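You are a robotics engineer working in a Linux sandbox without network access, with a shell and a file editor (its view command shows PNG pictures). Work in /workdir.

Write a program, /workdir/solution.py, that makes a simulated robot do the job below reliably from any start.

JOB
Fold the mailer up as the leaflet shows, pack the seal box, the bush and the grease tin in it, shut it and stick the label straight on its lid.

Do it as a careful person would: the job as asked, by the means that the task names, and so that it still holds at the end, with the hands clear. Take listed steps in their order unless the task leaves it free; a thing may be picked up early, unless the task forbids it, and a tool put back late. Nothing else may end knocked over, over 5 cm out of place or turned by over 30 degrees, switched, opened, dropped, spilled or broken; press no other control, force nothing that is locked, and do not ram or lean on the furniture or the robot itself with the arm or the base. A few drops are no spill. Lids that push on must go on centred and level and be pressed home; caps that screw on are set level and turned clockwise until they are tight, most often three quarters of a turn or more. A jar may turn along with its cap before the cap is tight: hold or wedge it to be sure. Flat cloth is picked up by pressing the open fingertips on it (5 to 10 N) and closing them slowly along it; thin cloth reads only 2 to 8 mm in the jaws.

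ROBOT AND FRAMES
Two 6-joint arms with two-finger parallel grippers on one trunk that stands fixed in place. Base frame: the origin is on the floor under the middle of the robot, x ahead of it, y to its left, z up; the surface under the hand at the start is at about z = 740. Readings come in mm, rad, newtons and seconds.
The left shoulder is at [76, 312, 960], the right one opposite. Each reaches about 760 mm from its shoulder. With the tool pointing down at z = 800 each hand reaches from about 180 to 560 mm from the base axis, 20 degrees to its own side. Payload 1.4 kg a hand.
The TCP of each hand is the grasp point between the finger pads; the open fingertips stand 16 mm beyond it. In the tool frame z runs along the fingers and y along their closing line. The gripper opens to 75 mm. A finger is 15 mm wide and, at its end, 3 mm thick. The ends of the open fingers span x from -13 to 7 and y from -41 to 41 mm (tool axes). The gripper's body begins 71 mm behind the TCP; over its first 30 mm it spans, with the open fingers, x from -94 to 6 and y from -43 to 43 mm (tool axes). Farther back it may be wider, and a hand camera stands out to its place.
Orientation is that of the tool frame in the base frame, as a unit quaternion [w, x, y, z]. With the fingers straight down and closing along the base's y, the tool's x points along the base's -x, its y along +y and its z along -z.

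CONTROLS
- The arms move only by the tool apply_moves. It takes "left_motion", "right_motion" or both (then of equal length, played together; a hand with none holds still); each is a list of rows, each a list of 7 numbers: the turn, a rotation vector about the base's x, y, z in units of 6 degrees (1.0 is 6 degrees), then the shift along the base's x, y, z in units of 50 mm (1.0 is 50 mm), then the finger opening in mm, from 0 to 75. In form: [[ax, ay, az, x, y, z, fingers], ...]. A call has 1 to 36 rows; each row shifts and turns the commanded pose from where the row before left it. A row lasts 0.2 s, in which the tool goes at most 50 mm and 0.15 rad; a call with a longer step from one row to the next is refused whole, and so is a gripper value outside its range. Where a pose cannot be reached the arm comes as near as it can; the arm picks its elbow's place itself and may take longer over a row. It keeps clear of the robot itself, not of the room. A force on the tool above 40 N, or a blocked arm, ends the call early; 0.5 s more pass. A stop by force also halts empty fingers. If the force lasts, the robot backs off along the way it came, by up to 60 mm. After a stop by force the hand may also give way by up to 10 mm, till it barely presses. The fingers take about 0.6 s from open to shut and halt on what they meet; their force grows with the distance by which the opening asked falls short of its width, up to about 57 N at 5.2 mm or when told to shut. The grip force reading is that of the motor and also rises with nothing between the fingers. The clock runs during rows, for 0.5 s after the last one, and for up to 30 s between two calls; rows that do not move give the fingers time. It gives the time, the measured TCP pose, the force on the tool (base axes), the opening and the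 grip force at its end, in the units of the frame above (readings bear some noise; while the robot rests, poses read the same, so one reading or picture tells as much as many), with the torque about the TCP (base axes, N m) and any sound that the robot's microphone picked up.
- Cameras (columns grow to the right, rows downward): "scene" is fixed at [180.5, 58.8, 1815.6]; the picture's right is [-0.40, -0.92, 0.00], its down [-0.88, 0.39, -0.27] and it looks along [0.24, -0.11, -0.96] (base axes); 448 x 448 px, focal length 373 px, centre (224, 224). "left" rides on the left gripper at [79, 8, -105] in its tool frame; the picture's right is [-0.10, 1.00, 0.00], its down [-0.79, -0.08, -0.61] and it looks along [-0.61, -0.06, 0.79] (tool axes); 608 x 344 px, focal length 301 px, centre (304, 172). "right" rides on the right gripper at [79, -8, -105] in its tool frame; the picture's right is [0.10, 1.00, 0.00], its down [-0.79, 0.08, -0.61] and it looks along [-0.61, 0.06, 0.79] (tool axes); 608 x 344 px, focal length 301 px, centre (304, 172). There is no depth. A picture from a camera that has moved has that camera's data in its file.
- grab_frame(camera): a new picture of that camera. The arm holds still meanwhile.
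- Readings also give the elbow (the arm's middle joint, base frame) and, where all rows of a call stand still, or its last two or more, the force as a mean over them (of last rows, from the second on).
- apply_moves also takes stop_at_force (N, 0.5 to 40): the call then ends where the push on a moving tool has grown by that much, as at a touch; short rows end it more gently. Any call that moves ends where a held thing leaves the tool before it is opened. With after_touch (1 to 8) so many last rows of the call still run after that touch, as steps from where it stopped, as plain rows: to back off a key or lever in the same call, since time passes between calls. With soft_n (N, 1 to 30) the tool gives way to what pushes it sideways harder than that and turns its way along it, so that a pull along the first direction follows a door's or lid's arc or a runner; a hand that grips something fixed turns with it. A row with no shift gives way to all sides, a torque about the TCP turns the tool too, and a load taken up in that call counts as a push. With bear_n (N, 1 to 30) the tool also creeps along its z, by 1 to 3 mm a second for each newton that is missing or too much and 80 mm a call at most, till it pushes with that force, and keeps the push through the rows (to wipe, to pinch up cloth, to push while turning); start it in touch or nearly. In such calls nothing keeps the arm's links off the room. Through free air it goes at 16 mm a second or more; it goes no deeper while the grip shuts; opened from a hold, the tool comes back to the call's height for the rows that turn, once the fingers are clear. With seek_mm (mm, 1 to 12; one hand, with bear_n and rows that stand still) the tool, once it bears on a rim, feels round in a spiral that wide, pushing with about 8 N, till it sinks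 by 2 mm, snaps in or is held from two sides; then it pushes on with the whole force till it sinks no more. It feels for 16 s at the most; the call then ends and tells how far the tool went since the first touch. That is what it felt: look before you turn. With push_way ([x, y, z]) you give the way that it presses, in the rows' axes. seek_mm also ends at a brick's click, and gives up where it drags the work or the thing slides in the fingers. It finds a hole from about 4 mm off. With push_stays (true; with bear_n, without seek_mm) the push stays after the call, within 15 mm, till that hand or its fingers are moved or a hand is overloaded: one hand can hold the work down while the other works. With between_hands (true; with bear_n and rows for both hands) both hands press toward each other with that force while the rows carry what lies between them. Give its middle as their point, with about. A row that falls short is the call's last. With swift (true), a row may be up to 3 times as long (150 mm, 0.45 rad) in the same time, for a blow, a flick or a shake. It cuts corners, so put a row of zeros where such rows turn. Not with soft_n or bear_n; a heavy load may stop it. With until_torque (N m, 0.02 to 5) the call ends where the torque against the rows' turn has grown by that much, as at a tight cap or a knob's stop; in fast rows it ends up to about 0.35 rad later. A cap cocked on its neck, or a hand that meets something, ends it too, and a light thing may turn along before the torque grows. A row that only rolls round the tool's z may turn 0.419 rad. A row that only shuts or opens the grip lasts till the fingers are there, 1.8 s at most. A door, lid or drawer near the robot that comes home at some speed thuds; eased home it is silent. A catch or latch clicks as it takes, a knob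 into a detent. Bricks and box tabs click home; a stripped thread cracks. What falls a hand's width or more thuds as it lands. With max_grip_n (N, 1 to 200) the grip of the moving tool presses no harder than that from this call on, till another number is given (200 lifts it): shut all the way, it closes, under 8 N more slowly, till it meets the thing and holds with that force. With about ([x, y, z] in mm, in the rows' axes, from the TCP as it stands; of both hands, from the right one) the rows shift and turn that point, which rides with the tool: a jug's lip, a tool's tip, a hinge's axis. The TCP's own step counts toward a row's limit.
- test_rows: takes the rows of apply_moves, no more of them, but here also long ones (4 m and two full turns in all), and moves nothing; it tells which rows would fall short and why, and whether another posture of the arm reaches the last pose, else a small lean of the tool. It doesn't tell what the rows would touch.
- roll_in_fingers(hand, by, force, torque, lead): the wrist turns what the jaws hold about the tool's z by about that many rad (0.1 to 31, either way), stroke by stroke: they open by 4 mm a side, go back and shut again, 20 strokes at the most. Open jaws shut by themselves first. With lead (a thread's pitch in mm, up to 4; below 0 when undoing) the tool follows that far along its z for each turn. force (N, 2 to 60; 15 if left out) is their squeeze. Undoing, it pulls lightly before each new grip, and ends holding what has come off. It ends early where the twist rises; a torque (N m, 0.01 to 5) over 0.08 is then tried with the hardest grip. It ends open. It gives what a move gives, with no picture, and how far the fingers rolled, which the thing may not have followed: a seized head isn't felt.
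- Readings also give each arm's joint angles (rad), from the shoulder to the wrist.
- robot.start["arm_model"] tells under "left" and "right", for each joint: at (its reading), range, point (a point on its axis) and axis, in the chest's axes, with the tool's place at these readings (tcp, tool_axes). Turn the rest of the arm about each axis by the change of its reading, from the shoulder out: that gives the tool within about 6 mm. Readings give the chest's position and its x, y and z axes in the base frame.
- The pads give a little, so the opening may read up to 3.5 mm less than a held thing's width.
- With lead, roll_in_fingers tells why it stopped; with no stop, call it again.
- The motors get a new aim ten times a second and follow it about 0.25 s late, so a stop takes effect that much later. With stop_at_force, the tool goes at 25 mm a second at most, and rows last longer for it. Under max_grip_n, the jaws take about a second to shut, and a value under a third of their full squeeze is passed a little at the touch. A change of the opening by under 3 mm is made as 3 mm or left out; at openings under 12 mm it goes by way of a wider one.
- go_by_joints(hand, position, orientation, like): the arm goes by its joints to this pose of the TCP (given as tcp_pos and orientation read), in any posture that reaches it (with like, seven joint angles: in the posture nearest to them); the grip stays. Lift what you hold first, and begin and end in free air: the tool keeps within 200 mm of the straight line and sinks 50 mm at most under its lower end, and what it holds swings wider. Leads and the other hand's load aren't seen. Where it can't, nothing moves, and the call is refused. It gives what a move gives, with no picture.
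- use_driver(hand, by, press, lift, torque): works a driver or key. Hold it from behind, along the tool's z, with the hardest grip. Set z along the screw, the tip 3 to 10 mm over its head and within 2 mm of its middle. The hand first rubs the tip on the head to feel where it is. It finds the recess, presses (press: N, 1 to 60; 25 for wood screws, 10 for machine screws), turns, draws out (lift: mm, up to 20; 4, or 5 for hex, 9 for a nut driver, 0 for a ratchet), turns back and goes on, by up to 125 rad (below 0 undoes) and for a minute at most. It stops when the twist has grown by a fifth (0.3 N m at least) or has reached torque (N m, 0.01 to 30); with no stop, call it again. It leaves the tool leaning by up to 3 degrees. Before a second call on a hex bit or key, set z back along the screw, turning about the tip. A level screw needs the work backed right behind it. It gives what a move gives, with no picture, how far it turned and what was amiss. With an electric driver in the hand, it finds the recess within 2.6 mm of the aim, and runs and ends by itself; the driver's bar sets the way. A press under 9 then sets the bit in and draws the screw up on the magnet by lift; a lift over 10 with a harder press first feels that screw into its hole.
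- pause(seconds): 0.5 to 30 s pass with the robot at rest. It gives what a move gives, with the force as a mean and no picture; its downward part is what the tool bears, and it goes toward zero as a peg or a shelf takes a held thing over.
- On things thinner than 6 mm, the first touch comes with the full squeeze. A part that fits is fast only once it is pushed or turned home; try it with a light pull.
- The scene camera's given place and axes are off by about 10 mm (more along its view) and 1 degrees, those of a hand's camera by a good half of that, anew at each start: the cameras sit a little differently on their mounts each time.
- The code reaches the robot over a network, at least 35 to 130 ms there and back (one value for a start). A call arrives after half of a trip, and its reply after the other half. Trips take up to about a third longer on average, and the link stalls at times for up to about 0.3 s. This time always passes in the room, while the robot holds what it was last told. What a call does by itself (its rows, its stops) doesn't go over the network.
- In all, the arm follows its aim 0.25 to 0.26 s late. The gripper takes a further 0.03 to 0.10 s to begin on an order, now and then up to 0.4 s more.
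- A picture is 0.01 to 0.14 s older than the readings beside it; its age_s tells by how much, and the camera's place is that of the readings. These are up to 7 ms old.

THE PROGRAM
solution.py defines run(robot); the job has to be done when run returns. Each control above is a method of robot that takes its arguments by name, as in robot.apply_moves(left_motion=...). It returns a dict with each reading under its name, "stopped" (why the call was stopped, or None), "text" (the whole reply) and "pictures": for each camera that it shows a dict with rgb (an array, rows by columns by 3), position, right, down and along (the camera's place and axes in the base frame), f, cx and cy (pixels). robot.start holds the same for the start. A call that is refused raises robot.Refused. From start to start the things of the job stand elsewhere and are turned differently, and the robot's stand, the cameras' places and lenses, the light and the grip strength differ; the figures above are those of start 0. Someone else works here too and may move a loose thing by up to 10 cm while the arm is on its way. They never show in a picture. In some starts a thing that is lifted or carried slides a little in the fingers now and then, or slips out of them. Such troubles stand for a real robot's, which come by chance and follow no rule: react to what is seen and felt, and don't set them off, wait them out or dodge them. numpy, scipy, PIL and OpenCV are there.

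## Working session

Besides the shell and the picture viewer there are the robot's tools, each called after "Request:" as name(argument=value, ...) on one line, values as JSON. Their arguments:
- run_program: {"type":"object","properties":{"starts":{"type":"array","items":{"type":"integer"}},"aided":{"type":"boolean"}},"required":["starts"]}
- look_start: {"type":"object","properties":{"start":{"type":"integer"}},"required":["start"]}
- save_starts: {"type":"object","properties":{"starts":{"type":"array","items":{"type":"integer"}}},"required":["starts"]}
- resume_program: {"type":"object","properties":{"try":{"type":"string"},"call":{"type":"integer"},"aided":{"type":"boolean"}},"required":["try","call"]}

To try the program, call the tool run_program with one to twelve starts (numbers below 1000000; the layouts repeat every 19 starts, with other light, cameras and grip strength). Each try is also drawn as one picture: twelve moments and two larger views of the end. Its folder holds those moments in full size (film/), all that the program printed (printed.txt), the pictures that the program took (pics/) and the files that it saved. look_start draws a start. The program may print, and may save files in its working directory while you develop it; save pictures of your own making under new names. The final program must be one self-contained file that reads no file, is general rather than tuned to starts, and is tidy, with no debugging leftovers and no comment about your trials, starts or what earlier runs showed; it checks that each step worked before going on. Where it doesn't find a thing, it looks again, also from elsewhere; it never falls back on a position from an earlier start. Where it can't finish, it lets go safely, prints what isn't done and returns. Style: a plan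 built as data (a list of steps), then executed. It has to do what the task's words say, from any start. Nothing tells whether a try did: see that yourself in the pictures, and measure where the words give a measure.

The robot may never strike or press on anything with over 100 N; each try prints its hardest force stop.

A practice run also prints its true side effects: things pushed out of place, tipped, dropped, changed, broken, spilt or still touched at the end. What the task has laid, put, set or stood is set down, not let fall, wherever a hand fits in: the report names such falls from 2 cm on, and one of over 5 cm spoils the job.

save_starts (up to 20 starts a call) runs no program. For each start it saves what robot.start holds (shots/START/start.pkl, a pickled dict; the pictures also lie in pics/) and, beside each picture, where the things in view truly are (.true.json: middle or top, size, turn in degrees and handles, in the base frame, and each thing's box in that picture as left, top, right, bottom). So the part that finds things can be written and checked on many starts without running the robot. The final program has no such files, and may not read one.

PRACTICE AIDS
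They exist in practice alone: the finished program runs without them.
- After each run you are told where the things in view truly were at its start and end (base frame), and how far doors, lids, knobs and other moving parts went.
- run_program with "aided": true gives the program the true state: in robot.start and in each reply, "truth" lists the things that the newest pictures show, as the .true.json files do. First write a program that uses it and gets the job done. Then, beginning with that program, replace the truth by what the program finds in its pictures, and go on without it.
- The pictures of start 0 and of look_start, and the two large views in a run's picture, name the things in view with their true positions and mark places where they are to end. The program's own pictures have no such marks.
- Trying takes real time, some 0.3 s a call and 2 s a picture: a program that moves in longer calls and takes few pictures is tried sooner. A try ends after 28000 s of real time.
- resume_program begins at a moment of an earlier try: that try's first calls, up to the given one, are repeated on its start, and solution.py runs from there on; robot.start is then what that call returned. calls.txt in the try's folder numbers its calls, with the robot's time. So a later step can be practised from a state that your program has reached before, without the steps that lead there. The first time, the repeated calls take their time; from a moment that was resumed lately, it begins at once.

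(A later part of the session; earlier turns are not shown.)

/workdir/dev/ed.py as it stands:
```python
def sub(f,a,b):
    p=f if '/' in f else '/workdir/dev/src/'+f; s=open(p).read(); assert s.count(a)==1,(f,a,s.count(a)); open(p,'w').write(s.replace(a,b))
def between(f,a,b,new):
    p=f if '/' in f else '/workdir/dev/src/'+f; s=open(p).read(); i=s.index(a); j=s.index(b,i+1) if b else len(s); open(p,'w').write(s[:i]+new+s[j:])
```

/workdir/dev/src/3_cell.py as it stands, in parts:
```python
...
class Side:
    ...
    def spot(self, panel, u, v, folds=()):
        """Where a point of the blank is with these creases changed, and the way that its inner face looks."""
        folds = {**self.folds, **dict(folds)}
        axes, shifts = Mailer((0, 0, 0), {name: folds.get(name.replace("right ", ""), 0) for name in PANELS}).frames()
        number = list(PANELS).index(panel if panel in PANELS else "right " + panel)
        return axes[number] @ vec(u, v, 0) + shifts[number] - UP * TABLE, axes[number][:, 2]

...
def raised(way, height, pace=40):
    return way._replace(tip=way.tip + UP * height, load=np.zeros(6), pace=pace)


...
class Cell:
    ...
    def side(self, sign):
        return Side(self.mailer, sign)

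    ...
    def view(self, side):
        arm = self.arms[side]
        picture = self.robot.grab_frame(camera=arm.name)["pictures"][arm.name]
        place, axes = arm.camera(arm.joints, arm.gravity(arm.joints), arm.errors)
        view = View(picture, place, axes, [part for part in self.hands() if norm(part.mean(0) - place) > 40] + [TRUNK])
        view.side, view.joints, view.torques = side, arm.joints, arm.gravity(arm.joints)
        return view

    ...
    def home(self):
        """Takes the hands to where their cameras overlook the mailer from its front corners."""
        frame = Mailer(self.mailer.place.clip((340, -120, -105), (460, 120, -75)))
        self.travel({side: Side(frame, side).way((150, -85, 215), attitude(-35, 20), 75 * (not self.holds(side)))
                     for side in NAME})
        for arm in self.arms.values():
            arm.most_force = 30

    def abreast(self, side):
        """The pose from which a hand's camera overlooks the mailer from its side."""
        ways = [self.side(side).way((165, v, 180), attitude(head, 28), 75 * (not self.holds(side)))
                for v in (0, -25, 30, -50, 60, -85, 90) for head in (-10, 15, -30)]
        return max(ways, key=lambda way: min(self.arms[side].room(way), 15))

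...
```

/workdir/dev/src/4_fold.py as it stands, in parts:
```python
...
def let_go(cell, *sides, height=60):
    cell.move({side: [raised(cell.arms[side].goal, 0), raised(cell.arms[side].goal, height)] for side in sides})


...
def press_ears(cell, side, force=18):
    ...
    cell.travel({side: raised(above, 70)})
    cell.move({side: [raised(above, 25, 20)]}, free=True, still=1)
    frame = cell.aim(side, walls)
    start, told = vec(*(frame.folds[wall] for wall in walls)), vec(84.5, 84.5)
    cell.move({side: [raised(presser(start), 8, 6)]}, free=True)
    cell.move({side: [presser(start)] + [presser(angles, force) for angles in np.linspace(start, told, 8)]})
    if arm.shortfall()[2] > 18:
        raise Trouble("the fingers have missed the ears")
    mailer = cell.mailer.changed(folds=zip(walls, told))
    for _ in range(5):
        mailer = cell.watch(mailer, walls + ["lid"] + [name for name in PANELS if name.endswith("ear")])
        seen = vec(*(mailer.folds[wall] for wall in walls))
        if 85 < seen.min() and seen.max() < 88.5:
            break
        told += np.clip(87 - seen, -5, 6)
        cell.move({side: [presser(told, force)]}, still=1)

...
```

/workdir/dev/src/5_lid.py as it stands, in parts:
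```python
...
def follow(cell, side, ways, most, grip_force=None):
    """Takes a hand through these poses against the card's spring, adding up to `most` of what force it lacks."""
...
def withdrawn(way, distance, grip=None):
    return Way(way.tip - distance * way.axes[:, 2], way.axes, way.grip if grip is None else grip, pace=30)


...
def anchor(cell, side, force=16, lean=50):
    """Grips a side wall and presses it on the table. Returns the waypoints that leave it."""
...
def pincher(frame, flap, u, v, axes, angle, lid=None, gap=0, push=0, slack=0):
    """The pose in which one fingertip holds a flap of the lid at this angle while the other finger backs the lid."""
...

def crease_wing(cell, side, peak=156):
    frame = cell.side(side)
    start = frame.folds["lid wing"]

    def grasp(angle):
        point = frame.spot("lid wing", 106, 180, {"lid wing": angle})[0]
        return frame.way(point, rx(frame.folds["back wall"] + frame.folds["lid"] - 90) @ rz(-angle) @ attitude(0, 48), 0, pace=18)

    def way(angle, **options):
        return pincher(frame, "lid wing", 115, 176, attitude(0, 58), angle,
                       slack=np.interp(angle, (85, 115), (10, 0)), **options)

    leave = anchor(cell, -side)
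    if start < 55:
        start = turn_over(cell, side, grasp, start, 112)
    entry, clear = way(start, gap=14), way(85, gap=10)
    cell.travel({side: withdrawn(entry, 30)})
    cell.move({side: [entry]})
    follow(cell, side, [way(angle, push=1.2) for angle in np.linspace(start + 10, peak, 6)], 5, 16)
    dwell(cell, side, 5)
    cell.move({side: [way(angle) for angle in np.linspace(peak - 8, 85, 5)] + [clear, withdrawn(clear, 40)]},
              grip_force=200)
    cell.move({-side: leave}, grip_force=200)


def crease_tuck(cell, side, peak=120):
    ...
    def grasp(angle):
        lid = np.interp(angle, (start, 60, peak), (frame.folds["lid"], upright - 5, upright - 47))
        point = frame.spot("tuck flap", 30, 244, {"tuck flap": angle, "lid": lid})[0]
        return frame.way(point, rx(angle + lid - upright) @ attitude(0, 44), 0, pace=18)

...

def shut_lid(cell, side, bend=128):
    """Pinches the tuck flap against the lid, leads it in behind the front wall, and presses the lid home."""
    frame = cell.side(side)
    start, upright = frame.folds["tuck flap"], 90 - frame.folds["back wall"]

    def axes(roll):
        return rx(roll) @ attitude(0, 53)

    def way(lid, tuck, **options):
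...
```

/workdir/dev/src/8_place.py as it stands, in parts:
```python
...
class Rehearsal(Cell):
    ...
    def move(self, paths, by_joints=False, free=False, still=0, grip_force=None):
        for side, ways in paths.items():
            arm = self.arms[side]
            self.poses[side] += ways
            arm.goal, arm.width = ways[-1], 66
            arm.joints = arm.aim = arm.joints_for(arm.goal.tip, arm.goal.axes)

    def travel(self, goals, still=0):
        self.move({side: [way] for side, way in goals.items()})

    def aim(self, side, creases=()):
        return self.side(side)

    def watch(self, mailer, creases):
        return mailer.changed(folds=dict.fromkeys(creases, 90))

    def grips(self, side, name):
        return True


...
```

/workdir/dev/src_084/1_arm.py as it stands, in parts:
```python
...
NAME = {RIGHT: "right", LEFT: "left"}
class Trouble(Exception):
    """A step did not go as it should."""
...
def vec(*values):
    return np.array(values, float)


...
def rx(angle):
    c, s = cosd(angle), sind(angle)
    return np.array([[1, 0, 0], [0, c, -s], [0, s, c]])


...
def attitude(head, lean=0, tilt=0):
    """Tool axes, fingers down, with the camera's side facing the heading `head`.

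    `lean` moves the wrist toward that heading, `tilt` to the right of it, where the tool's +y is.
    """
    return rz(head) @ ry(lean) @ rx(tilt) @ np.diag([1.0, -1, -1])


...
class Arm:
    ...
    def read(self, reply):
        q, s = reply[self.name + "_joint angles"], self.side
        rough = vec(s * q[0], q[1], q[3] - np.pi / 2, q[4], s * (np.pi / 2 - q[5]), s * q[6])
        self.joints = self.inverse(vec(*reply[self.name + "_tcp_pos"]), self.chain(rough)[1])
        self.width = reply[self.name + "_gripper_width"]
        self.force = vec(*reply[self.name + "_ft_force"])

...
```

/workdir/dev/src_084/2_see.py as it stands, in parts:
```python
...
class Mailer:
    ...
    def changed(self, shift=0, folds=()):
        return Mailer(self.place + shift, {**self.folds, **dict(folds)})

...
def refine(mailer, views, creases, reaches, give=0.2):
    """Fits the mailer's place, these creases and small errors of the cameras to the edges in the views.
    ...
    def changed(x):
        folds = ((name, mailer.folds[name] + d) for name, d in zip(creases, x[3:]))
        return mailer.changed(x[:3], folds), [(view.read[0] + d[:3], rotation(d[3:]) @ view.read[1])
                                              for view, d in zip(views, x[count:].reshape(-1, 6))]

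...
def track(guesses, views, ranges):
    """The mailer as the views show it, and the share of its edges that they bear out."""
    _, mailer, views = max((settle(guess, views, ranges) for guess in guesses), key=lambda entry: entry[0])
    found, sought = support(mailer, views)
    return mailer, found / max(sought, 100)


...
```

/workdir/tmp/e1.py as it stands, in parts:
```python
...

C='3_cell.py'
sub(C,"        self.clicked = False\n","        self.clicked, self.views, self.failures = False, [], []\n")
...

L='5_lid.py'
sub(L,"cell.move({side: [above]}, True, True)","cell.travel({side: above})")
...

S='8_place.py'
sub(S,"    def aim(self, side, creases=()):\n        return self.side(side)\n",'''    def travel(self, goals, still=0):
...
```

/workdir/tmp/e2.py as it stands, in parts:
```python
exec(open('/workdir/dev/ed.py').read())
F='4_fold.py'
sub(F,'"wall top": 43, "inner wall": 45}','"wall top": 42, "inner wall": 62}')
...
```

```bash
cd /workdir; cat > tmp/e.py <<'E'
exec(open('/workdir/dev/ed.py').read())
sub('5_lid.py','"tuck flap", 30, 244','"tuck flap", 5, 247')
sub('5_lid.py','def crease_wing(cell, side, peak=156):','def crease_wing(cell, side, peak=158, v=176, lean=58):')
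sub('5_lid.py','115, 176, attitude(0, 58)','115, v, attitude(0, lean)')
between('5_lid.py','def shut_lid(',None,'''def lead_lid(cell, side, bend=128):
    """Pinches the tuck flap against the lid and leads it in behind the front wall. Returns the mailer's side as seen."""
    frame = cell.side(side)
    upright = 90 - frame.folds["back wall"]

    def way(lid, tuck=bend, **options):
        roll = max(min(lid - upright - 31, 38), np.interp(tuck, (70, 115), (-4, -23)))
        return pincher(frame, "tuck flap", 20, 255, rx(roll) @ attitude(0, 53), tuck, lid,
                       slack=np.interp(tuck, (103, 123), (22, 0)), **options)

    def closing(first):
        yield from map(way, np.linspace(first, 76, 8)[1:])
        for angle in 76, 81, 85:
            yield way(angle)
            if cell.watch({"lid": 66, "tuck flap": bend}, {"lid": (15, 85), "tuck flap": (100, 145)})["lid"] > 65:
                return
        cell.move({side: [way(45), way(first), way(first, 80, gap=12)]}, grip_force=200)
        raise Trouble("the lid sticks half way")

    leave = anchor(cell, -side) if frame.folds["lid"] < 20 else [cell.arms[-side].goal]
    cell.travel({side: withdrawn(way(frame.folds["lid"], frame.folds["tuck flap"], gap=18), 45)}, still=1)
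    frame = cell.aim(side, ["lid", "tuck flap"])
    lid, start = frame.folds["lid"], min(frame.folds["tuck flap"], 99)
    pinched = max(upright + 5, lid - 10)
    cell.move({side: [way(lid, start, gap=12)]})
    follow(cell, side, [way(np.interp(tuck, (start, 100, bend), (lid, min(lid + 12, pinched), pinched)), tuck,
                            push=1 + 0.06 * (min(tuck, 110) - start)) for tuck in np.linspace(start + 8, bend, 7)], 3, 25)
    cell.move({side: [way(pinched)]})
    cell.move({-side: leave}, grip_force=200)
    cell.travel({-side: cell.abreast(-side)})
    follow(cell, side, closing(pinched), 4, 25)
    return frame


def shut_lid(cell, side):
    """Leads the tuck flap in, unless it is in already, and presses the lid home."""
    tucked = cell.mailer.folds["lid"] > 72
    frame = cell.side(side) if tucked else lead_lid(cell, side)

    def presser(lid, grip, push, roll=6):
        point, inward = frame.spot("lid", 20, 180, {"lid": lid})
        return frame.way(point - 5.5 * inward, rx(roll) @ attitude(0, 53), grip, -1, push * inward, 6)

    if tucked:
        cell.travel({side: raised(presser(76, 62, 0), 30)})
    else:
        cell.move({side: [presser(73, 44, 3, 22), presser(76, 62, 3.5)]}, grip_force=200)
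    cell.move({side: [presser(82, 62, 4), presser(91, 62, 6), presser(92, 62, 12)]}, still=15)
    let_go(cell, side)
''')
between('3_cell.py','    def watch(','    def aim(','''    def watch(self, folds, ranges=None):
        """The angles of these creases as both cameras show them from where they are: near the guess, or within ranges."""
        guess, views = self.mailer.changed(folds=folds), [self.view(side) for side in NAME]
        return (track([guess], views, ranges)[0] if ranges else refine(guess, views, list(folds), (12, 6, 3))).folds

''')
between('8_place.py','    def watch(','    def grips(','''    def watch(self, folds, ranges=None):
        return dict.fromkeys(folds, 87)

''')
between('4_fold.py','    mailer = cell.mailer.changed(folds=zip(walls, told))','        if 85 <','''    folds = {name: angle for name, angle in cell.mailer.folds.items() if name.endswith(("ear", "lid"))} | dict(zip(walls, told))
    for _ in range(5):
        folds = {name: angle for name, angle in cell.watch(folds).items() if name in folds}
        seen = vec(*(folds[wall] for wall in walls))
''')
E
python3 tmp/e.py; python3 --version; cat dev/src/7_label.py; dev/tc.sh 84 6 853 860 | cut -c1-120;  dev/tc.sh 84 4 650 664 | cut -c1-120
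```

```text
Python 3.13.15


# ---------------------------------------------------------------- the label

LABEL_GOAL, LID_HEIGHT, LABEL_PINCH, LABEL_DROOP = vec(20, 0, 0), 60, 32, 8


def label_way(place, grasp, height, grip=0, pace=12):
    """The pose that pinches the near end of a label at this place and height; `grasp` is turn, flip and pitch."""
    turn, flip, pitch = grasp
    axes = rz(turn) @ attitude(90 - 90 * flip, 0, pitch * flip)
    return Side(Mailer(place), RIGHT).way((0, -LABEL_PINCH, height), axes, grip, pace=pace)


def label_goal(mailer):
    return vec(*(mailer.origin + mailer.axes @ LABEL_GOAL)[:2], mailer.place[2])


def flattest(cell, place, height, turn, flip, points=np.zeros((0, 3))):
    """The grasp of a label at this place with the flattest pitch that the arm has room for, after its merit."""
    options = []
    for pitch in range(79, 54, -3):
        way = label_way(place, (turn, flip, pitch), height, 26)
        ways = way, withdrawn(way, 22), raised(withdrawn(way, 22), 45)
        lack = max(0, 10 - min(*map(cell.arms[RIGHT].room, ways), hand_gap(way, points) + 3))
        options.append((pitch - 5 * lack, (turn, flip, pitch)))
        if not lack:
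            break
    return max(options)


def label_grasp(cell):
    """The grasp that suits both the feeder and the lid best."""
    feeder, options = feeder_points(cell.label, -19), []
    for turn, flip in product(np.arange(-52.5, 53, 7.5), (1, -1)):
        merit, grasp = flattest(cell, cell.label, FEEDER_HEIGHT, turn, flip, feeder)
        if merit > 20:
            on_lid = max(flattest(cell, goal, LID_HEIGHT, turn, flip)[0] - cost
                         for goal, cost in (((440, -40, -95), 0), ((470, -60, -75), 10)))
            options.append((min(merit + 8, on_lid) + 0.1 * on_lid - 0.15 * abs(turn), grasp))
    if not options:
        raise Trouble("the label is out of reach")
    return max(options)[1]


def look_at_label(cell):
    """Finds the label's place on the feeder anew, from as steeply above as the arm allows."""
    middle = vec(*cell.label[:2], TABLE + FEEDER_HEIGHT)
    hovers = [Way(middle + axes @ (22, 0, -85), axes, 75)
              for lean in (-10, 0, 15, 30) for heading in (180, 140) for axes in [attitude(heading, lean)]]
    for hover in [way for way in hovers if cell.arms[RIGHT].room(way) > 10][:3]:
        cell.travel({RIGHT: hover}, still=1)
        view = cell.view(RIGHT)
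        place = spot_label([view])
        if place is not None:
            off, share = fit_label(view, vec(*place[:2], middle[2]), rz(place[2]))
            if share > 0.6:
                return place + off
    raise Trouble("the label is not on its feeder")


def take_label(cell):
    """Pinches the end of the label that stands out over the feeder, and peels it off. Returns the grasp."""
    cell.park(LEFT)
    cell.label = look_at_label(cell)
    grasp = label_grasp(cell)
    pinch = label_way(cell.label, grasp, FEEDER_HEIGHT, 26)
    cell.travel({RIGHT: raised(withdrawn(pinch, 22), 45)}, still=1)
    cell.move({RIGHT: [withdrawn(pinch, 24)]}, free=True)
    cell.move({RIGHT: [withdrawn(pinch, 22), pinch]}, still=1)
    cell.move({RIGHT: [pinch._replace(grip=0)]}, still=5, grip_force=20)
    lifted = raised(pinch._replace(tip=pinch.tip + 10 * pinch.axes[:, 2] * (1, 1, 0), grip=0), 35, 6)
    cell.move({RIGHT: [lifted, raised(lifted, 25, 10)]})
    return grasp


def label_presser(frame, u, v, grip, force=7):
    """The left hand's pose that presses on the label at this point from its middle."""
    return frame.way((-LABEL_GOAL[0] - u, v, LID_HEIGHT + 2), attitude(0, 30), grip, force=-UP * force)


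def sight_label(cell, goal, grasp):
    """The place to aim at for the held label to come down on its goal, as the left hand's camera sees both."""
    turn, flip, pitch = grasp
    view, mailer = cell.look_closely(LEFT)
    tip = cell.arms[RIGHT].pose()[0]
    axes = rz(goal[2] + turn) @ rx(pitch - 90) @ rz(-turn) @ rx(-LABEL_DROOP)
    off, share = fit_label(view, tip + LABEL_PINCH * axes[:, 1], axes)
    if share < 0.35:
        cell.held_label = None
        raise Trouble("the label is not in the fingers")
    skew = wrap(np.degrees(np.arctan2(axes[1, 0], axes[0, 0])) - goal[2])
    return label_goal(mailer) - off - (0, 0, skew)


def lay_label(cell, grasp, sight=sight_label):
    """Lays the held label on the lid, far end first, and draws the finger out while the other hand holds it down."""
    frame, goal = cell.side(LEFT), label_goal(cell.mailer)
    length = LABEL_SIZE[0] / 2 + LABEL_PINCH
    touch = length * sind(90 - grasp[2] + LABEL_DROOP)

    def lowered(height):
        way = label_way(goal, grasp, LID_HEIGHT + height, pace=5)
        shortening = length - np.sqrt(length ** 2 - min(height, touch) ** 2)
        return way._replace(tip=way.tip + shortening * unit(way.axes[:, 2] * (1, 1, 0)))

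    cell.travel({RIGHT: lowered(touch + 45)._replace(pace=30)}, still=1)
    cell.move({RIGHT: [lowered(touch + 18)]}, free=True)
    cell.travel({LEFT: frame.way((32, 36, LID_HEIGHT + 112), attitude(0, 25), 0)}, still=1)
    goal = sight(cell, goal, grasp)
    cell.move({RIGHT: [lowered(touch + 16)]}, free=True, still=1)
    cell.move({RIGHT: [lowered(height) for height in (touch + 14, touch, touch * 0.7, touch * 0.4, 5)]})
    cell.move({LEFT: landing(label_presser(frame, 0, 22, 24), 35)})
    held, cell.held_label = cell.arms[RIGHT].goal, None
    loose = held._replace(tip=held.tip - 8 * grasp[1] * held.axes[:, 1], grip=16)
    clear = withdrawn(loose, 22)._replace(pace=4)
    cell.move({RIGHT: [loose] * 3 + [clear, raised(clear, 45)]}, grip_force=200)
    let_go(cell, LEFT)


def smooth_label(cell):
    """Presses the label on all over, from its middle outward."""
    frame = cell.side(LEFT)
    cell.travel({LEFT: raised(label_presser(frame, 0, 0, 22), 50)}, still=1)
    for v, grip in ((0, 22), (0, 68)):
        cell.move({LEFT: [way for u in (0, -25, 25) for press in [label_presser(frame, u, v, grip)]
                          for way in landing(press, 14)[::2] + [press, press, raised(press, 0), raised(press, 14)]]})
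    let_go(cell, LEFT)


def stick_label(cell):
    cell.held_label = cell.held_label or take_label(cell)
    merit, grasp = flattest(cell, label_goal(cell.mailer), LID_HEIGHT, *cell.held_label[:2])
    if merit < 20:
        raise Trouble("the lid is out of the label's reach")
    lay_label(cell, grasp)
    cell.park(RIGHT, LEFT)
    smooth_label(cell)


def sketch_label(cell):
    lay_label(cell, (*label_grasp(cell)[:2], 64), lambda cell, goal, grasp: goal)


def labelled(cell):
    """Whether the label is seen lying straight on the lid."""
    cell.park(RIGHT)
    cell.travel({LEFT: cell.side(LEFT).way((0, 0, LID_HEIGHT + 90), attitude(0, 15), 75)}, still=1)
    view, mailer = cell.look_closely(LEFT)
    goal = label_goal(mailer)
    off, share = fit_label(view, vec(*goal[:2], TABLE + LID_HEIGHT), mailer.axes)
    return share > 0.5 and norm(off[:2]) < 15 and abs(off[2]) < 6
853 travel:2 L at -355 -41 189 err 1 -1 -1 F 0 2 1 w 0 g 44
854 travel:2 R at 353 -241 163 err -1 1 1 F 0 0 0 w 75 g 0
856 travel:2 R at 379 -286 125 err 0 1 0 F 2 0 0 w 26 g 0
857 take_label:7 R at 381 -288 81 err 0 1 0 F 1 0 0 w 26 g 0
858 take_label:8 R at 373 -277 77 err 6 -8 2 F -1 2 0 w 26 g 0
859 back_off:14 R at 373 -277 77 err 0 0 1 F 0 0 1 w 44 g 0
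860 back_off:14 R at 383 -248 147 err -1 0 1 F 0 0 0 w 44 g 0
650 travel:2 R at 21 -27 130 err 1 1 0 F 1 0 -1 w 0 g 27
651 lay_label:12 R at 22 -27 104 err 2 0 1 F 0 0 -1 w 0 g 27
652 travel:2 L at -30 38 173 err 2 2 1 F 0 0 0 w 0 g 45
654 lay_label:15 R at 22 -31 101 err 0 0 0 F 0 -1 0 w 0 g 27
655 lay_label:16 R at 22 -35 65 err 0 0 0 F 0 0 -1 w 0 g 26
656 lay_label:17 L at 17 19 63 err -3 -3 1 cmd 0 0 -7 F -1 1 -9 w 24 g 0
657 lay_label:21 R at 22 -42 76 err 2 13 -46 F 1 -1 0 w 16 g 0
657 lay_label:21 l at 18 19 63 err -2 -3 1 cmd 0 0 -7 F 0 -1 -9 w 24 g 0
658 back_off:14 R at 22 -41 81 err 0 0 5 F 0 -2 0 w 34 g 0
658 back_off:14 l at 18 19 63 err -2 -3 1 cmd 0 0 -7 F 1 1 -10 w 24 g 0
659 back_off:14 R at 22 -41 81 err 6 44 -49 F 0 -1 0 w 34 g 0
659 back_off:14 l at 18 19 63 err -2 -3 1 cmd 0 0 -7 F 0 0 -10 w 24 g 0
660 back_off:14 L at 17 15 65 err 0 -4 3 F 1 0 -1 w 42 g 0
661 back_off:14 L at -7 17 145 err -2 -2 -2 F -1 -1 1 w 42 g 0
662 travel:2 R at 143 -98 212 err -3 -5 -3 F -1 0 1 w 73 g 0
662 travel:2 L at -157 -83 215 err -3 -2 0 F 0 0 0 w 75 g 0
```

```bash
cd /workdir; wc -l dev/src/*.py; cat dev/x9.py; cat dev/mk.sh; cat dev/dryall.sh
```

```text
   327 dev/src/1_arm.py
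   415 dev/src/2_see.py
   179 dev/src/2_things.py
   345 dev/src/3_cell.py
   333 dev/src/4_fold.py
   147 dev/src/5_lid.py
   165 dev/src/6_pack.py
   152 dev/src/7_label.py
   214 dev/src/8_place.py
   134 dev/src/9_plan.py
  2411 total
CELL=[None]; TRUST=[0]
def judged_look(cell,ranges=(),shift=0):
    if DRY:
        cell.home(); cell.travel({side: cell.abreast(side) for side in NAME}); cell.clicked=True; cell.views=[0]; cell.mailer=cell.mailer.changed(shift+np.random.randn(3)*(2,2,.7),{k:np.float64(a) for k,a in {**cell.mailer.folds,**dict(ranges)}.items()}); return
    _look(cell,ranges,shift); cell.scene_view(); T=cell.robot.recent(); m=T.get('mailer'); M=cell.mailer
    if not m: return
    p=vec(*m['centre'][:2],m['yaw']); e=M.place-p-cell.off-np.r_[np.cross(UP*np.radians(cell.off[2]),np.r_[p[:2]-cell.p0[:2],0])[:2],0]
    tf={k:T['mailer '+k]['now'] for k in M.folds if 'mailer '+k in T}
    bad={k:a for k,a in tf.items() if abs(a-M.folds[k])>(14 if k[-3:]in('ear','top') or 'inner' in k else 8)}; far=norm(e[:2])>9 or abs(e[2])>3
    say('  ',cell.robot.n,'at',p.astype(int),'err',e,'share',round(SHARE[0],2),' '.join(f'{short(k)}={tf.get(k,-99):.0f}/{M.folds[k]:.0f}' for k in M.folds if k in bad or k in(ranges or{}) or abs(tf.get(k,0)-cell.seen.get(k,0))>6 and k in tf),'BAD'*bool(bad or far))
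    cell.seen.update(tf)
    if TRUST[0]: cell.mailer=M.changed(-e*far,bad)
Cell.look=judged_look
SHARE=[0]; _track=track
def track(*a): r=_track(*a); SHARE[0]=r[1]; return r
STEP=[None]; _attempt=attempt
def attempt(c,steps):
    STEP[0]=steps[0]; r=_attempt(c,steps); save(c,steps[0].title+' '+('ok' if r else 'FAILED')); return r
_mr=make_room
def make_room(c,steps):
    a=_mr(c,steps); say('  ',c.robot.n,'go',a[:1],[int(n.rooms(c,c.mailer.place[None])[0]) for n in c.needs[steps[0].title]]); return a
_slide=slide
def slide(c,p): say('  ',c.robot.n,'slide',c.mailer.place.round(),p); _slide(c,p)
_ma=move_aside
def move_aside(c,k): p=c.parts[k]; _ma(c,k); say('  ',c.robot.n,'aside',k,p.round(),c.parts[k])
_cal=calibrate
def calibrate(c,k):
    CELL[0]=c; v=_cal(c,k); m=c.robot.truth.get('mailer'); c.seen={}
    if m: c.p0=vec(*m['centre'][:2],m['yaw']); c.off=c.mailer.place-c.p0; say('off',c.off)
    return v
_re=rehearse
def rehearse(c,p): _re(c,p); save(c,'ready')
def print(*a,**k): __import__('builtins').print(*a,**dict(k,file=LOG,flush=True))
_run=run
@guard
def run(robot): _run(Spy(robot))
_T=Trouble.__init__
def _ti(s,*a):
    _T(s,*a); import inspect; say('   raised in',[f'{f.function}:{f.lineno}' for f in inspect.stack()[1:7] if f.function not in('traced','traced2','_move')])
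Trouble.__init__=_ti
_w=Cell.watch
def loud_watch(c,m,cr):
    r=_w(c,m,cr); T=c.robot.recent(); say('  ',c.robot.n,'watch',*[f"{short(k)}={T.get('mailer '+k,{}).get('now',-99):.1f}/{r.folds[k]:.1f}" for k in cr[:2]],'w',*[round(a.width) for a in c.arms.values()]); return r
Cell.watch=loud_watch
_route=route
def route(c,s,g):
    t=time.time(); r=_route(c,s,g)
    if len(r)>1 and not DRY: say('  ',c.robot.n,'detour',NAME[s][0],len(r)-1,sys._getframe(3).f_code.co_name,round(time.time()-t,1))
    return r
#!/bin/bash
cd /workdir; cat dev/src/*.py ${1:+dev/harness.py} "$@" > solution.py; python3 -m py_compile solution.py
#!/bin/bash
cd /workdir; echo "$@" | tr ' ' '\n' | xargs -P2 -I{} sh -c 'python3 dev/fake.py {} > tmp/dry/{}.txt 2>&1'
for i in "$@"; do echo "$i slides $(grep -c ' slide \[' tmp/dry/$i.txt) aside $(grep -c ' aside ' tmp/dry/$i.txt) $(grep '==' tmp/dry/$i.txt | tail -1) rooms $(grep ' go [(]' tmp/dry/$i.txt | python3 -c "
import sys,re
print(*[max(eval(l[l.rindex('['):])) for l in sys.stdin])")"; grep -v -e '==' -e ' go (' -e ' slide \[' -e ' aside ' -e '^--' -e 'dry ok' tmp/dry/$i.txt | cut -c1-${W:-200} | head -${N:-6}; done
```

```bash
cd /workdir; cat dev/src/1_arm.py
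```

```text
"""Fold a roll-end mailer, pack three parts in it, shut it and label it.

Lengths are in mm, forces in N and angles in degrees, but for the arms' joints (rad).
The mailer's own frame has its origin under the middle of its floor, u to the right,
v toward the lid and z up. Moves are written for its right side and mirrored for the left.
"""
import re
from collections import defaultdict, namedtuple
from contextlib import contextmanager, suppress
from copy import copy, deepcopy
from functools import cached_property, lru_cache, partial
from itertools import product

import cv2
import numpy as np
from scipy.ndimage import distance_transform_edt, map_coordinates
from scipy.optimize import least_squares
from scipy.sparse.csgraph import shortest_path
from scipy.spatial import ConvexHull
from scipy.spatial.transform import Rotation

TABLE = 740.0
RIGHT, LEFT = 1, -1
NAME = {RIGHT: "right", LEFT: "left"}


class Trouble(Exception):
    """A step did not go as it should."""


# ---------------------------------------------------------------- geometry

def vec(*values):
    return np.array(values, float)


UP = vec(0, 0, 1)


def sind(angle):
    return np.sin(np.radians(angle))


def cosd(angle):
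    return np.cos(np.radians(angle))


def rx(angle):
    c, s = cosd(angle), sind(angle)
    return np.array([[1, 0, 0], [0, c, -s], [0, s, c]])


def ry(angle):
    c, s = cosd(angle), sind(angle)
    return np.array([[c, 0, s], [0, 1, 0], [-s, 0, c]])


def rz(angle):
    c, s = cosd(angle), sind(angle)
    return np.array([[c, -s, 0], [s, c, 0], [0, 0, 1]])


def rotation(vector):
    return Rotation.from_rotvec(vector, degrees=True).as_matrix()


def turn_of(matrix):
    return Rotation.from_matrix(matrix).as_rotvec(degrees=True)


def norm(vectors):
    return np.linalg.norm(vectors, axis=-1)


def unit(vectors):
    return vectors / (norm(vectors)[..., None] + 1e-9)


def wrap(angle, period=360):
    return (angle + period / 2) % period - period / 2


def attitude(head, lean=0, tilt=0):
    """Tool axes, fingers down, with the camera's side facing the heading `head`.

    `lean` moves the wrist toward that heading, `tilt` to the right of it, where the tool's +y is.
    """
    return rz(head) @ ry(lean) @ rx(tilt) @ np.diag([1.0, -1, -1])


# ---------------------------------------------------------------- arms

# A waypoint: the point between the fingertips, the tool's axes, the opening,
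# the wrench that the tool is to exert there, and the mm per row on the way to it.
Way = namedtuple("Way", "tip axes grip load pace", defaults=(np.zeros(6), 40))

TIP = vec(0, 0, 16)
FLANGE = vec(166.3, 0, -44)
TOOL_ON_FLANGE = np.array([[0, 0, 1.0], [0, 1, 0], [-1, 0, 0]])
JOINT_RANGE = np.array([[-2.58, 2.58], [-1.535, 2.059], [-1.30, 1.483],
                        [-1.535, 1.535], [-1.535, 1.535], [-2.059, 2.059]])
JOINT_STIFFNESS = vec(80, 60, 60, 12, 12, 10)
JOINT_LAG = np.radians([0.1, 0.3, 0.17, 0.3, 0.3, 0.2])
LINK_WEIGHTS = vec(1.5, 1, 0.45, 0.4, 0.7) * 9.81e-3
# Errors of an arm: joint offsets, sag per N m, and the camera's shift and turn on its mount.
ERROR_MEAN = np.r_[np.zeros(6), 0, 0.05, 0.17, 0.8, 0.5, 0, np.zeros(6)]
ERROR_SPREAD = np.r_[1.5, 1.5, 2, 3, 2, 2, 0.01, 0.08, 0.12, 0.3, 0.3, 0.01, 6, 5, 6, 0.6, 0.6, 0.6]
# Cross-sections of a finger from its end to its root: z, least x, thickness.
FINGER = [(16, -7, 3), (-12, -31, 9), (-57, -93, 21)]


def block(xs, ys, zs):
    return np.array(list(product(xs, ys, zs)), float)


TRUNK = block((0, 155), (-400, 400), (797, 848))
# The boxes round the trunk's shelf and the arms' columns that the robot keeps its hands out of.
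TRUNK_ZONES = vec([(0, -405, 787), (164, 405, 858)], [(0, 235, 850), (128, 365, 1020)], [(0, -365, 850), (128, -235, 1020)])
LINK_RADIUS = 36


def hand_parts(grip):
    """Corners of the hand's convex parts in tool axes, from the point between the fingertips."""
    sections = [block((x, 7), (grip / 2, grip / 2 + thick), (z,)) for z, x, thick in FINGER]
    finger = [np.r_[a, b] for a, b in zip(sections, sections[1:])]
    parts = finger + [part * (1, -1, 1) for part in finger]
    half = max(43, grip / 2 + 22)
    parts += [block((-94, 7), (-half, half), (-57, -100)), block((-77, -11), (-33, 33), (-100, -200)),
              block((70, 104), (-21, 21), (-102, -136))]
    return [part - TIP for part in parts]


def filled(corners, steps):
    """Points on the lines between any two corners."""
    first, second = corners[np.array(np.triu_indices(len(corners), 1))]
    return np.concatenate([corners] + [first + (second - first) * k / steps for k in range(1, steps)])


@lru_cache
def hand_cloud(grip):
    return np.unique(np.concatenate([filled(part, 4) for part in hand_parts(grip)]), axis=0)


def hand_points(way):
    return hand_cloud(round(way.grip)) @ way.axes.T + way.tip


@lru_cache
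def hand_planes(grip):
    return [np.unique(ConvexHull(part).equations.round(4), axis=0) for part in hand_parts(grip)]


def hand_gap(way, points):
    """How far the hand stays from these points, up to 50 mm."""
    local = (points - way.tip) @ way.axes
    local = local[norm(local - (0, 0, -100)) < 200]
    return min((local @ planes[:, :3].T + planes[:, 3]).max(1).min(initial=50) for planes in hand_planes(round(way.grip)))


def trunk_gap(way):
    points = hand_points(way)[:, None]
    return np.maximum(TRUNK_ZONES[:, 0] - points, points - TRUNK_ZONES[:, 1]).max(-1).min()


def joint_margin(joints):
    """How far the joints are from their limits; a stretched elbow counts as nearer, as it gains little reach."""
    margins = np.minimum(joints - JOINT_RANGE[:, 0], JOINT_RANGE[:, 1] - joints)
    return np.minimum(margins.min(-1), 0.7 * (joints[..., 2] - JOINT_RANGE[2, 0]) ** 2)


class Arm:
    """One arm: its kinematics, its calibrated errors and what it was last told."""

    def __init__(self, side, start):
        self.side, self.name = side, NAME[side]
        self.shoulder = vec(60, -300 * side, 960)
        self.errors, self.most_force = ERROR_MEAN.copy(), 30
        self.read(start)
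        self.restart()
        picture = start["pictures"][self.name]
        tcp, axes = self.sent
        self.camera_place = axes.T @ (picture["position"] - tcp)
        self.camera_axes = rotation(turn_of(axes.T @ np.c_[picture["right"], picture["down"], picture["along"]]))

    def chain(self, joints):
        """The TCP, the tool's axes, and a point and the direction of each joint's axis."""
        offsets = [(0, 0, 0), (20, 0, 0), (0, 0, 264), (245, 0, 60), (74, 0, 0), (0, 0, 0)]
        point, axes, points, directions = self.shoulder, np.eye(3), [], []
        for offset, axis, angle in zip(offsets, (2, 1, 1, 1, 2, 0), np.degrees(joints)):
            point = point + axes @ offset
            points.append(point)
            directions.append(axes[:, axis])
            axes = axes @ (rx, ry, rz)[axis](angle)
        return point + axes @ FLANGE, axes @ TOOL_ON_FLANGE, np.array(points), np.array(directions)

    def inverse(self, tcp, axes):
        """The joints for a pose of the TCP, or for an array of poses."""
        flange = axes @ TOOL_ON_FLANGE.T
        x, y, z = np.moveaxis(tcp - flange @ FLANGE - self.shoulder, -1, 0)
        swing, flange = np.arctan2(y, x), np.moveaxis(flange, (-2, -1), (0, 1))
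        ahead = np.cos(swing) * flange[0] + np.sin(swing) * flange[1]
        aside = np.cos(swing) * flange[1] - np.sin(swing) * flange[0]
        pitch = np.arctan2(-flange[2, 0], ahead[0])
        out, up = np.hypot(x, y) - 20 - 74 * np.cos(pitch), z + 74 * np.sin(pitch)
        forearm = np.hypot(245, 60)
        bend = np.arccos(np.clip((out ** 2 + up ** 2 - 264 ** 2 - forearm ** 2) / (2 * 264 * forearm), -1, 1))
        shoulder = np.arctan2(out, up) - np.arctan2(forearm * np.sin(bend), 264 + forearm * np.cos(bend))
        elbow = bend - np.arctan2(245, 60)
        return np.stack([swing, shoulder, elbow, pitch - shoulder - elbow,
                         np.arcsin(np.clip(aside[0], -1, 1)), np.arctan2(-aside[2], aside[1])], -1)

    def gravity(self, joints):
        _, axes, points, directions = self.chain(joints)
        centres = np.r_[(points[1:4] + points[2:5]) / 2, points[4] + np.outer((20, 75), axes[:, 2])]
        arms = np.array([LINK_WEIGHTS[j - 1:] @ (centres[j - 1:] - points[j]) for j in range(1, 6)])
        return np.r_[0, arms[:, 0] * directions[1:, 1] - arms[:, 1] * directions[1:, 0]]

    def deflection(self, torques, errors):
        return np.radians(errors[:6] + errors[6:12] * torques)

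    def joints_for(self, tip, axes):
        """The joint readings at which the fingertips truly have this pose."""
        true = joints = self.inverse(tip - axes @ TIP, axes)
        for _ in range(2):
            joints = true - self.deflection(self.gravity(joints), self.errors)
        return joints

    def pose(self, joints=None):
        """Where the fingertips truly are at these joint readings (default: the present ones)."""
        joints = self.joints if joints is None else joints
        tcp, axes = self.chain(joints + self.deflection(self.gravity(joints), self.errors))[:2]
        return tcp + axes @ TIP, axes

    def links(self, joints):
        """The middles of balls that fill the forearm and the wrist with its motor."""
        _, _, points, directions = self.chain(joints)
        return np.r_[np.linspace(points[2], points[3], 7)[2:], np.linspace(points[3], points[4], 3)[1:],
                     points[4] + np.outer((30, 60), directions[4])]

    def room(self, way):
        """How freely this pose is reached: the lesser of the gap to the trunk and 100 times the joints' margin."""
        joints = self.joints_for(way.tip, way.axes)
        return min(100 * joint_margin(joints), 100 * joint_margin(joints + self.wind_up(joints, way.load)),
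                   trunk_gap(way) + 6, trunk_gap(self.told(way)))

    def told(self, way):
        """The pose that the robot is told for this waypoint, and which it keeps clear of its trunk as if wide open."""
        joints = self.joints_for(way.tip, way.axes)
        tcp, axes = self.chain(joints + self.wind_up(joints, way.load))[:2]
        return Way(tcp + axes @ TIP, axes, 75)

    def camera(self, joints, torques, errors):
        tcp, axes = self.chain(joints + self.deflection(torques, errors))[:2]
        place, camera_axes = self.mount(errors)
        return tcp + axes @ place, axes @ camera_axes

    def mount(self, errors):
        return self.camera_place + errors[12:15], self.camera_axes @ rotation(errors[15:18])

    def read(self, reply):
        q, s = reply[self.name + "_joint angles"], self.side
        rough = vec(s * q[0], q[1], q[3] - np.pi / 2, q[4], s * (np.pi / 2 - q[5]), s * q[6])
        self.joints = self.inverse(vec(*reply[self.name + "_tcp_pos"]), self.chain(rough)[1])
        self.width = reply[self.name + "_gripper_width"]
        self.force = vec(*reply[self.name + "_ft_force"])

    def restart(self):
        """Takes the measured pose as the commanded one, as the robot does after a stop."""
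        self.aim, self.lag, self.load = self.joints, np.zeros(6), np.zeros(6)
        self.sent = self.chain(self.joints)[:2]
        self.goal = Way(*self.pose(), self.goal.grip if hasattr(self, "goal") else min(self.width, 75))

    def trim(self):
        """In free air: makes the next row correct most of what the arm fell short by."""
        miss = self.aim - self.joints
        share = 1.0 if np.abs(miss).max() > 0.02 else 0.6
        self.sent = self.chain(self.aim + self.lag - share * miss)[:2]

    def sample(self, ways, by_joints=False):
        """The path through these waypoints as (joints, opening, wrench), one for each row."""
        samples, last, joints = [], self.goal, self.aim
        for way in ways:
            turn = turn_of(way.axes @ last.axes.T)
            end = self.joints_for(way.tip, way.axes)
            if by_joints:
                between = [self.chain(joints + (end - joints) * k)[:2] for k in np.linspace(0, 1, 9)]
                length = 8 * max(norm(b[0] - a[0]) for a, b in zip(between, between[1:]))
                angle = 8 * max(norm(turn_of(b[1] @ a[1].T)) for a, b in zip(between, between[1:]))
            else:
                length, angle = norm(way.tip - last.tip), norm(turn)
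            count = int(np.ceil(max(1, length / way.pace, angle / min(6.5, way.pace / 3),
                                    norm((way.load - last.load)[:3]) / 3)))
            for k in np.arange(1, count + 1) / count:
                step = joints + (end - joints) * k if by_joints else self.joints_for(
                    last.tip + (way.tip - last.tip) * k, rotation(turn * k) @ last.axes)
                samples.append((step, last.grip + (way.grip - last.grip) * k,
                                last.load + (way.load - last.load) * k))
            last, joints = way, end
        return samples

    def levers(self, joints):
        """The joints' torques for each unit of a wrench at the fingertips."""
        tcp, axes, points, directions = self.chain(joints)
        return np.c_[np.cross(directions, (tcp + axes @ TIP - points) / 1000), directions]

    def wind_up(self, joints, load):
        """How far the soft joints must be told to go on for the tool to exert this wrench."""
        return self.levers(joints) @ load / JOINT_STIFFNESS

    def shortfall(self):
        return self.goal.tip - self.pose()[0]

    def lacking_force(self):
        """The further force that would bring the fingertips to their goal."""
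        levers = self.levers(self.joints)[:, :3]
        return np.linalg.solve(1000 * levers.T / JOINT_STIFFNESS @ levers + np.eye(3), self.shortfall())

    def row(self, joints, grip, load):
        self.lag = np.clip(self.lag + 2 * (joints - self.aim), -JOINT_LAG, JOINT_LAG)
        self.aim, self.load = joints, load * min(1, self.most_force / (norm(load[:3]) + 1e-9))
        tcp, axes = self.chain(joints + self.lag + self.wind_up(joints, self.load))[:2]
        turn, shift = turn_of(axes @ self.sent[1].T), tcp - self.sent[0]
        share = min(1, 8.5 / (norm(turn) + 1e-9), 49.5 / (norm(shift) + 1e-9))
        self.sent = self.sent[0] + shift * share, rotation(turn * share) @ self.sent[1]
        return [float(x) for x in (*(turn * share / 6), *(shift * share / 50), np.clip(grip, 0, 75))]
```

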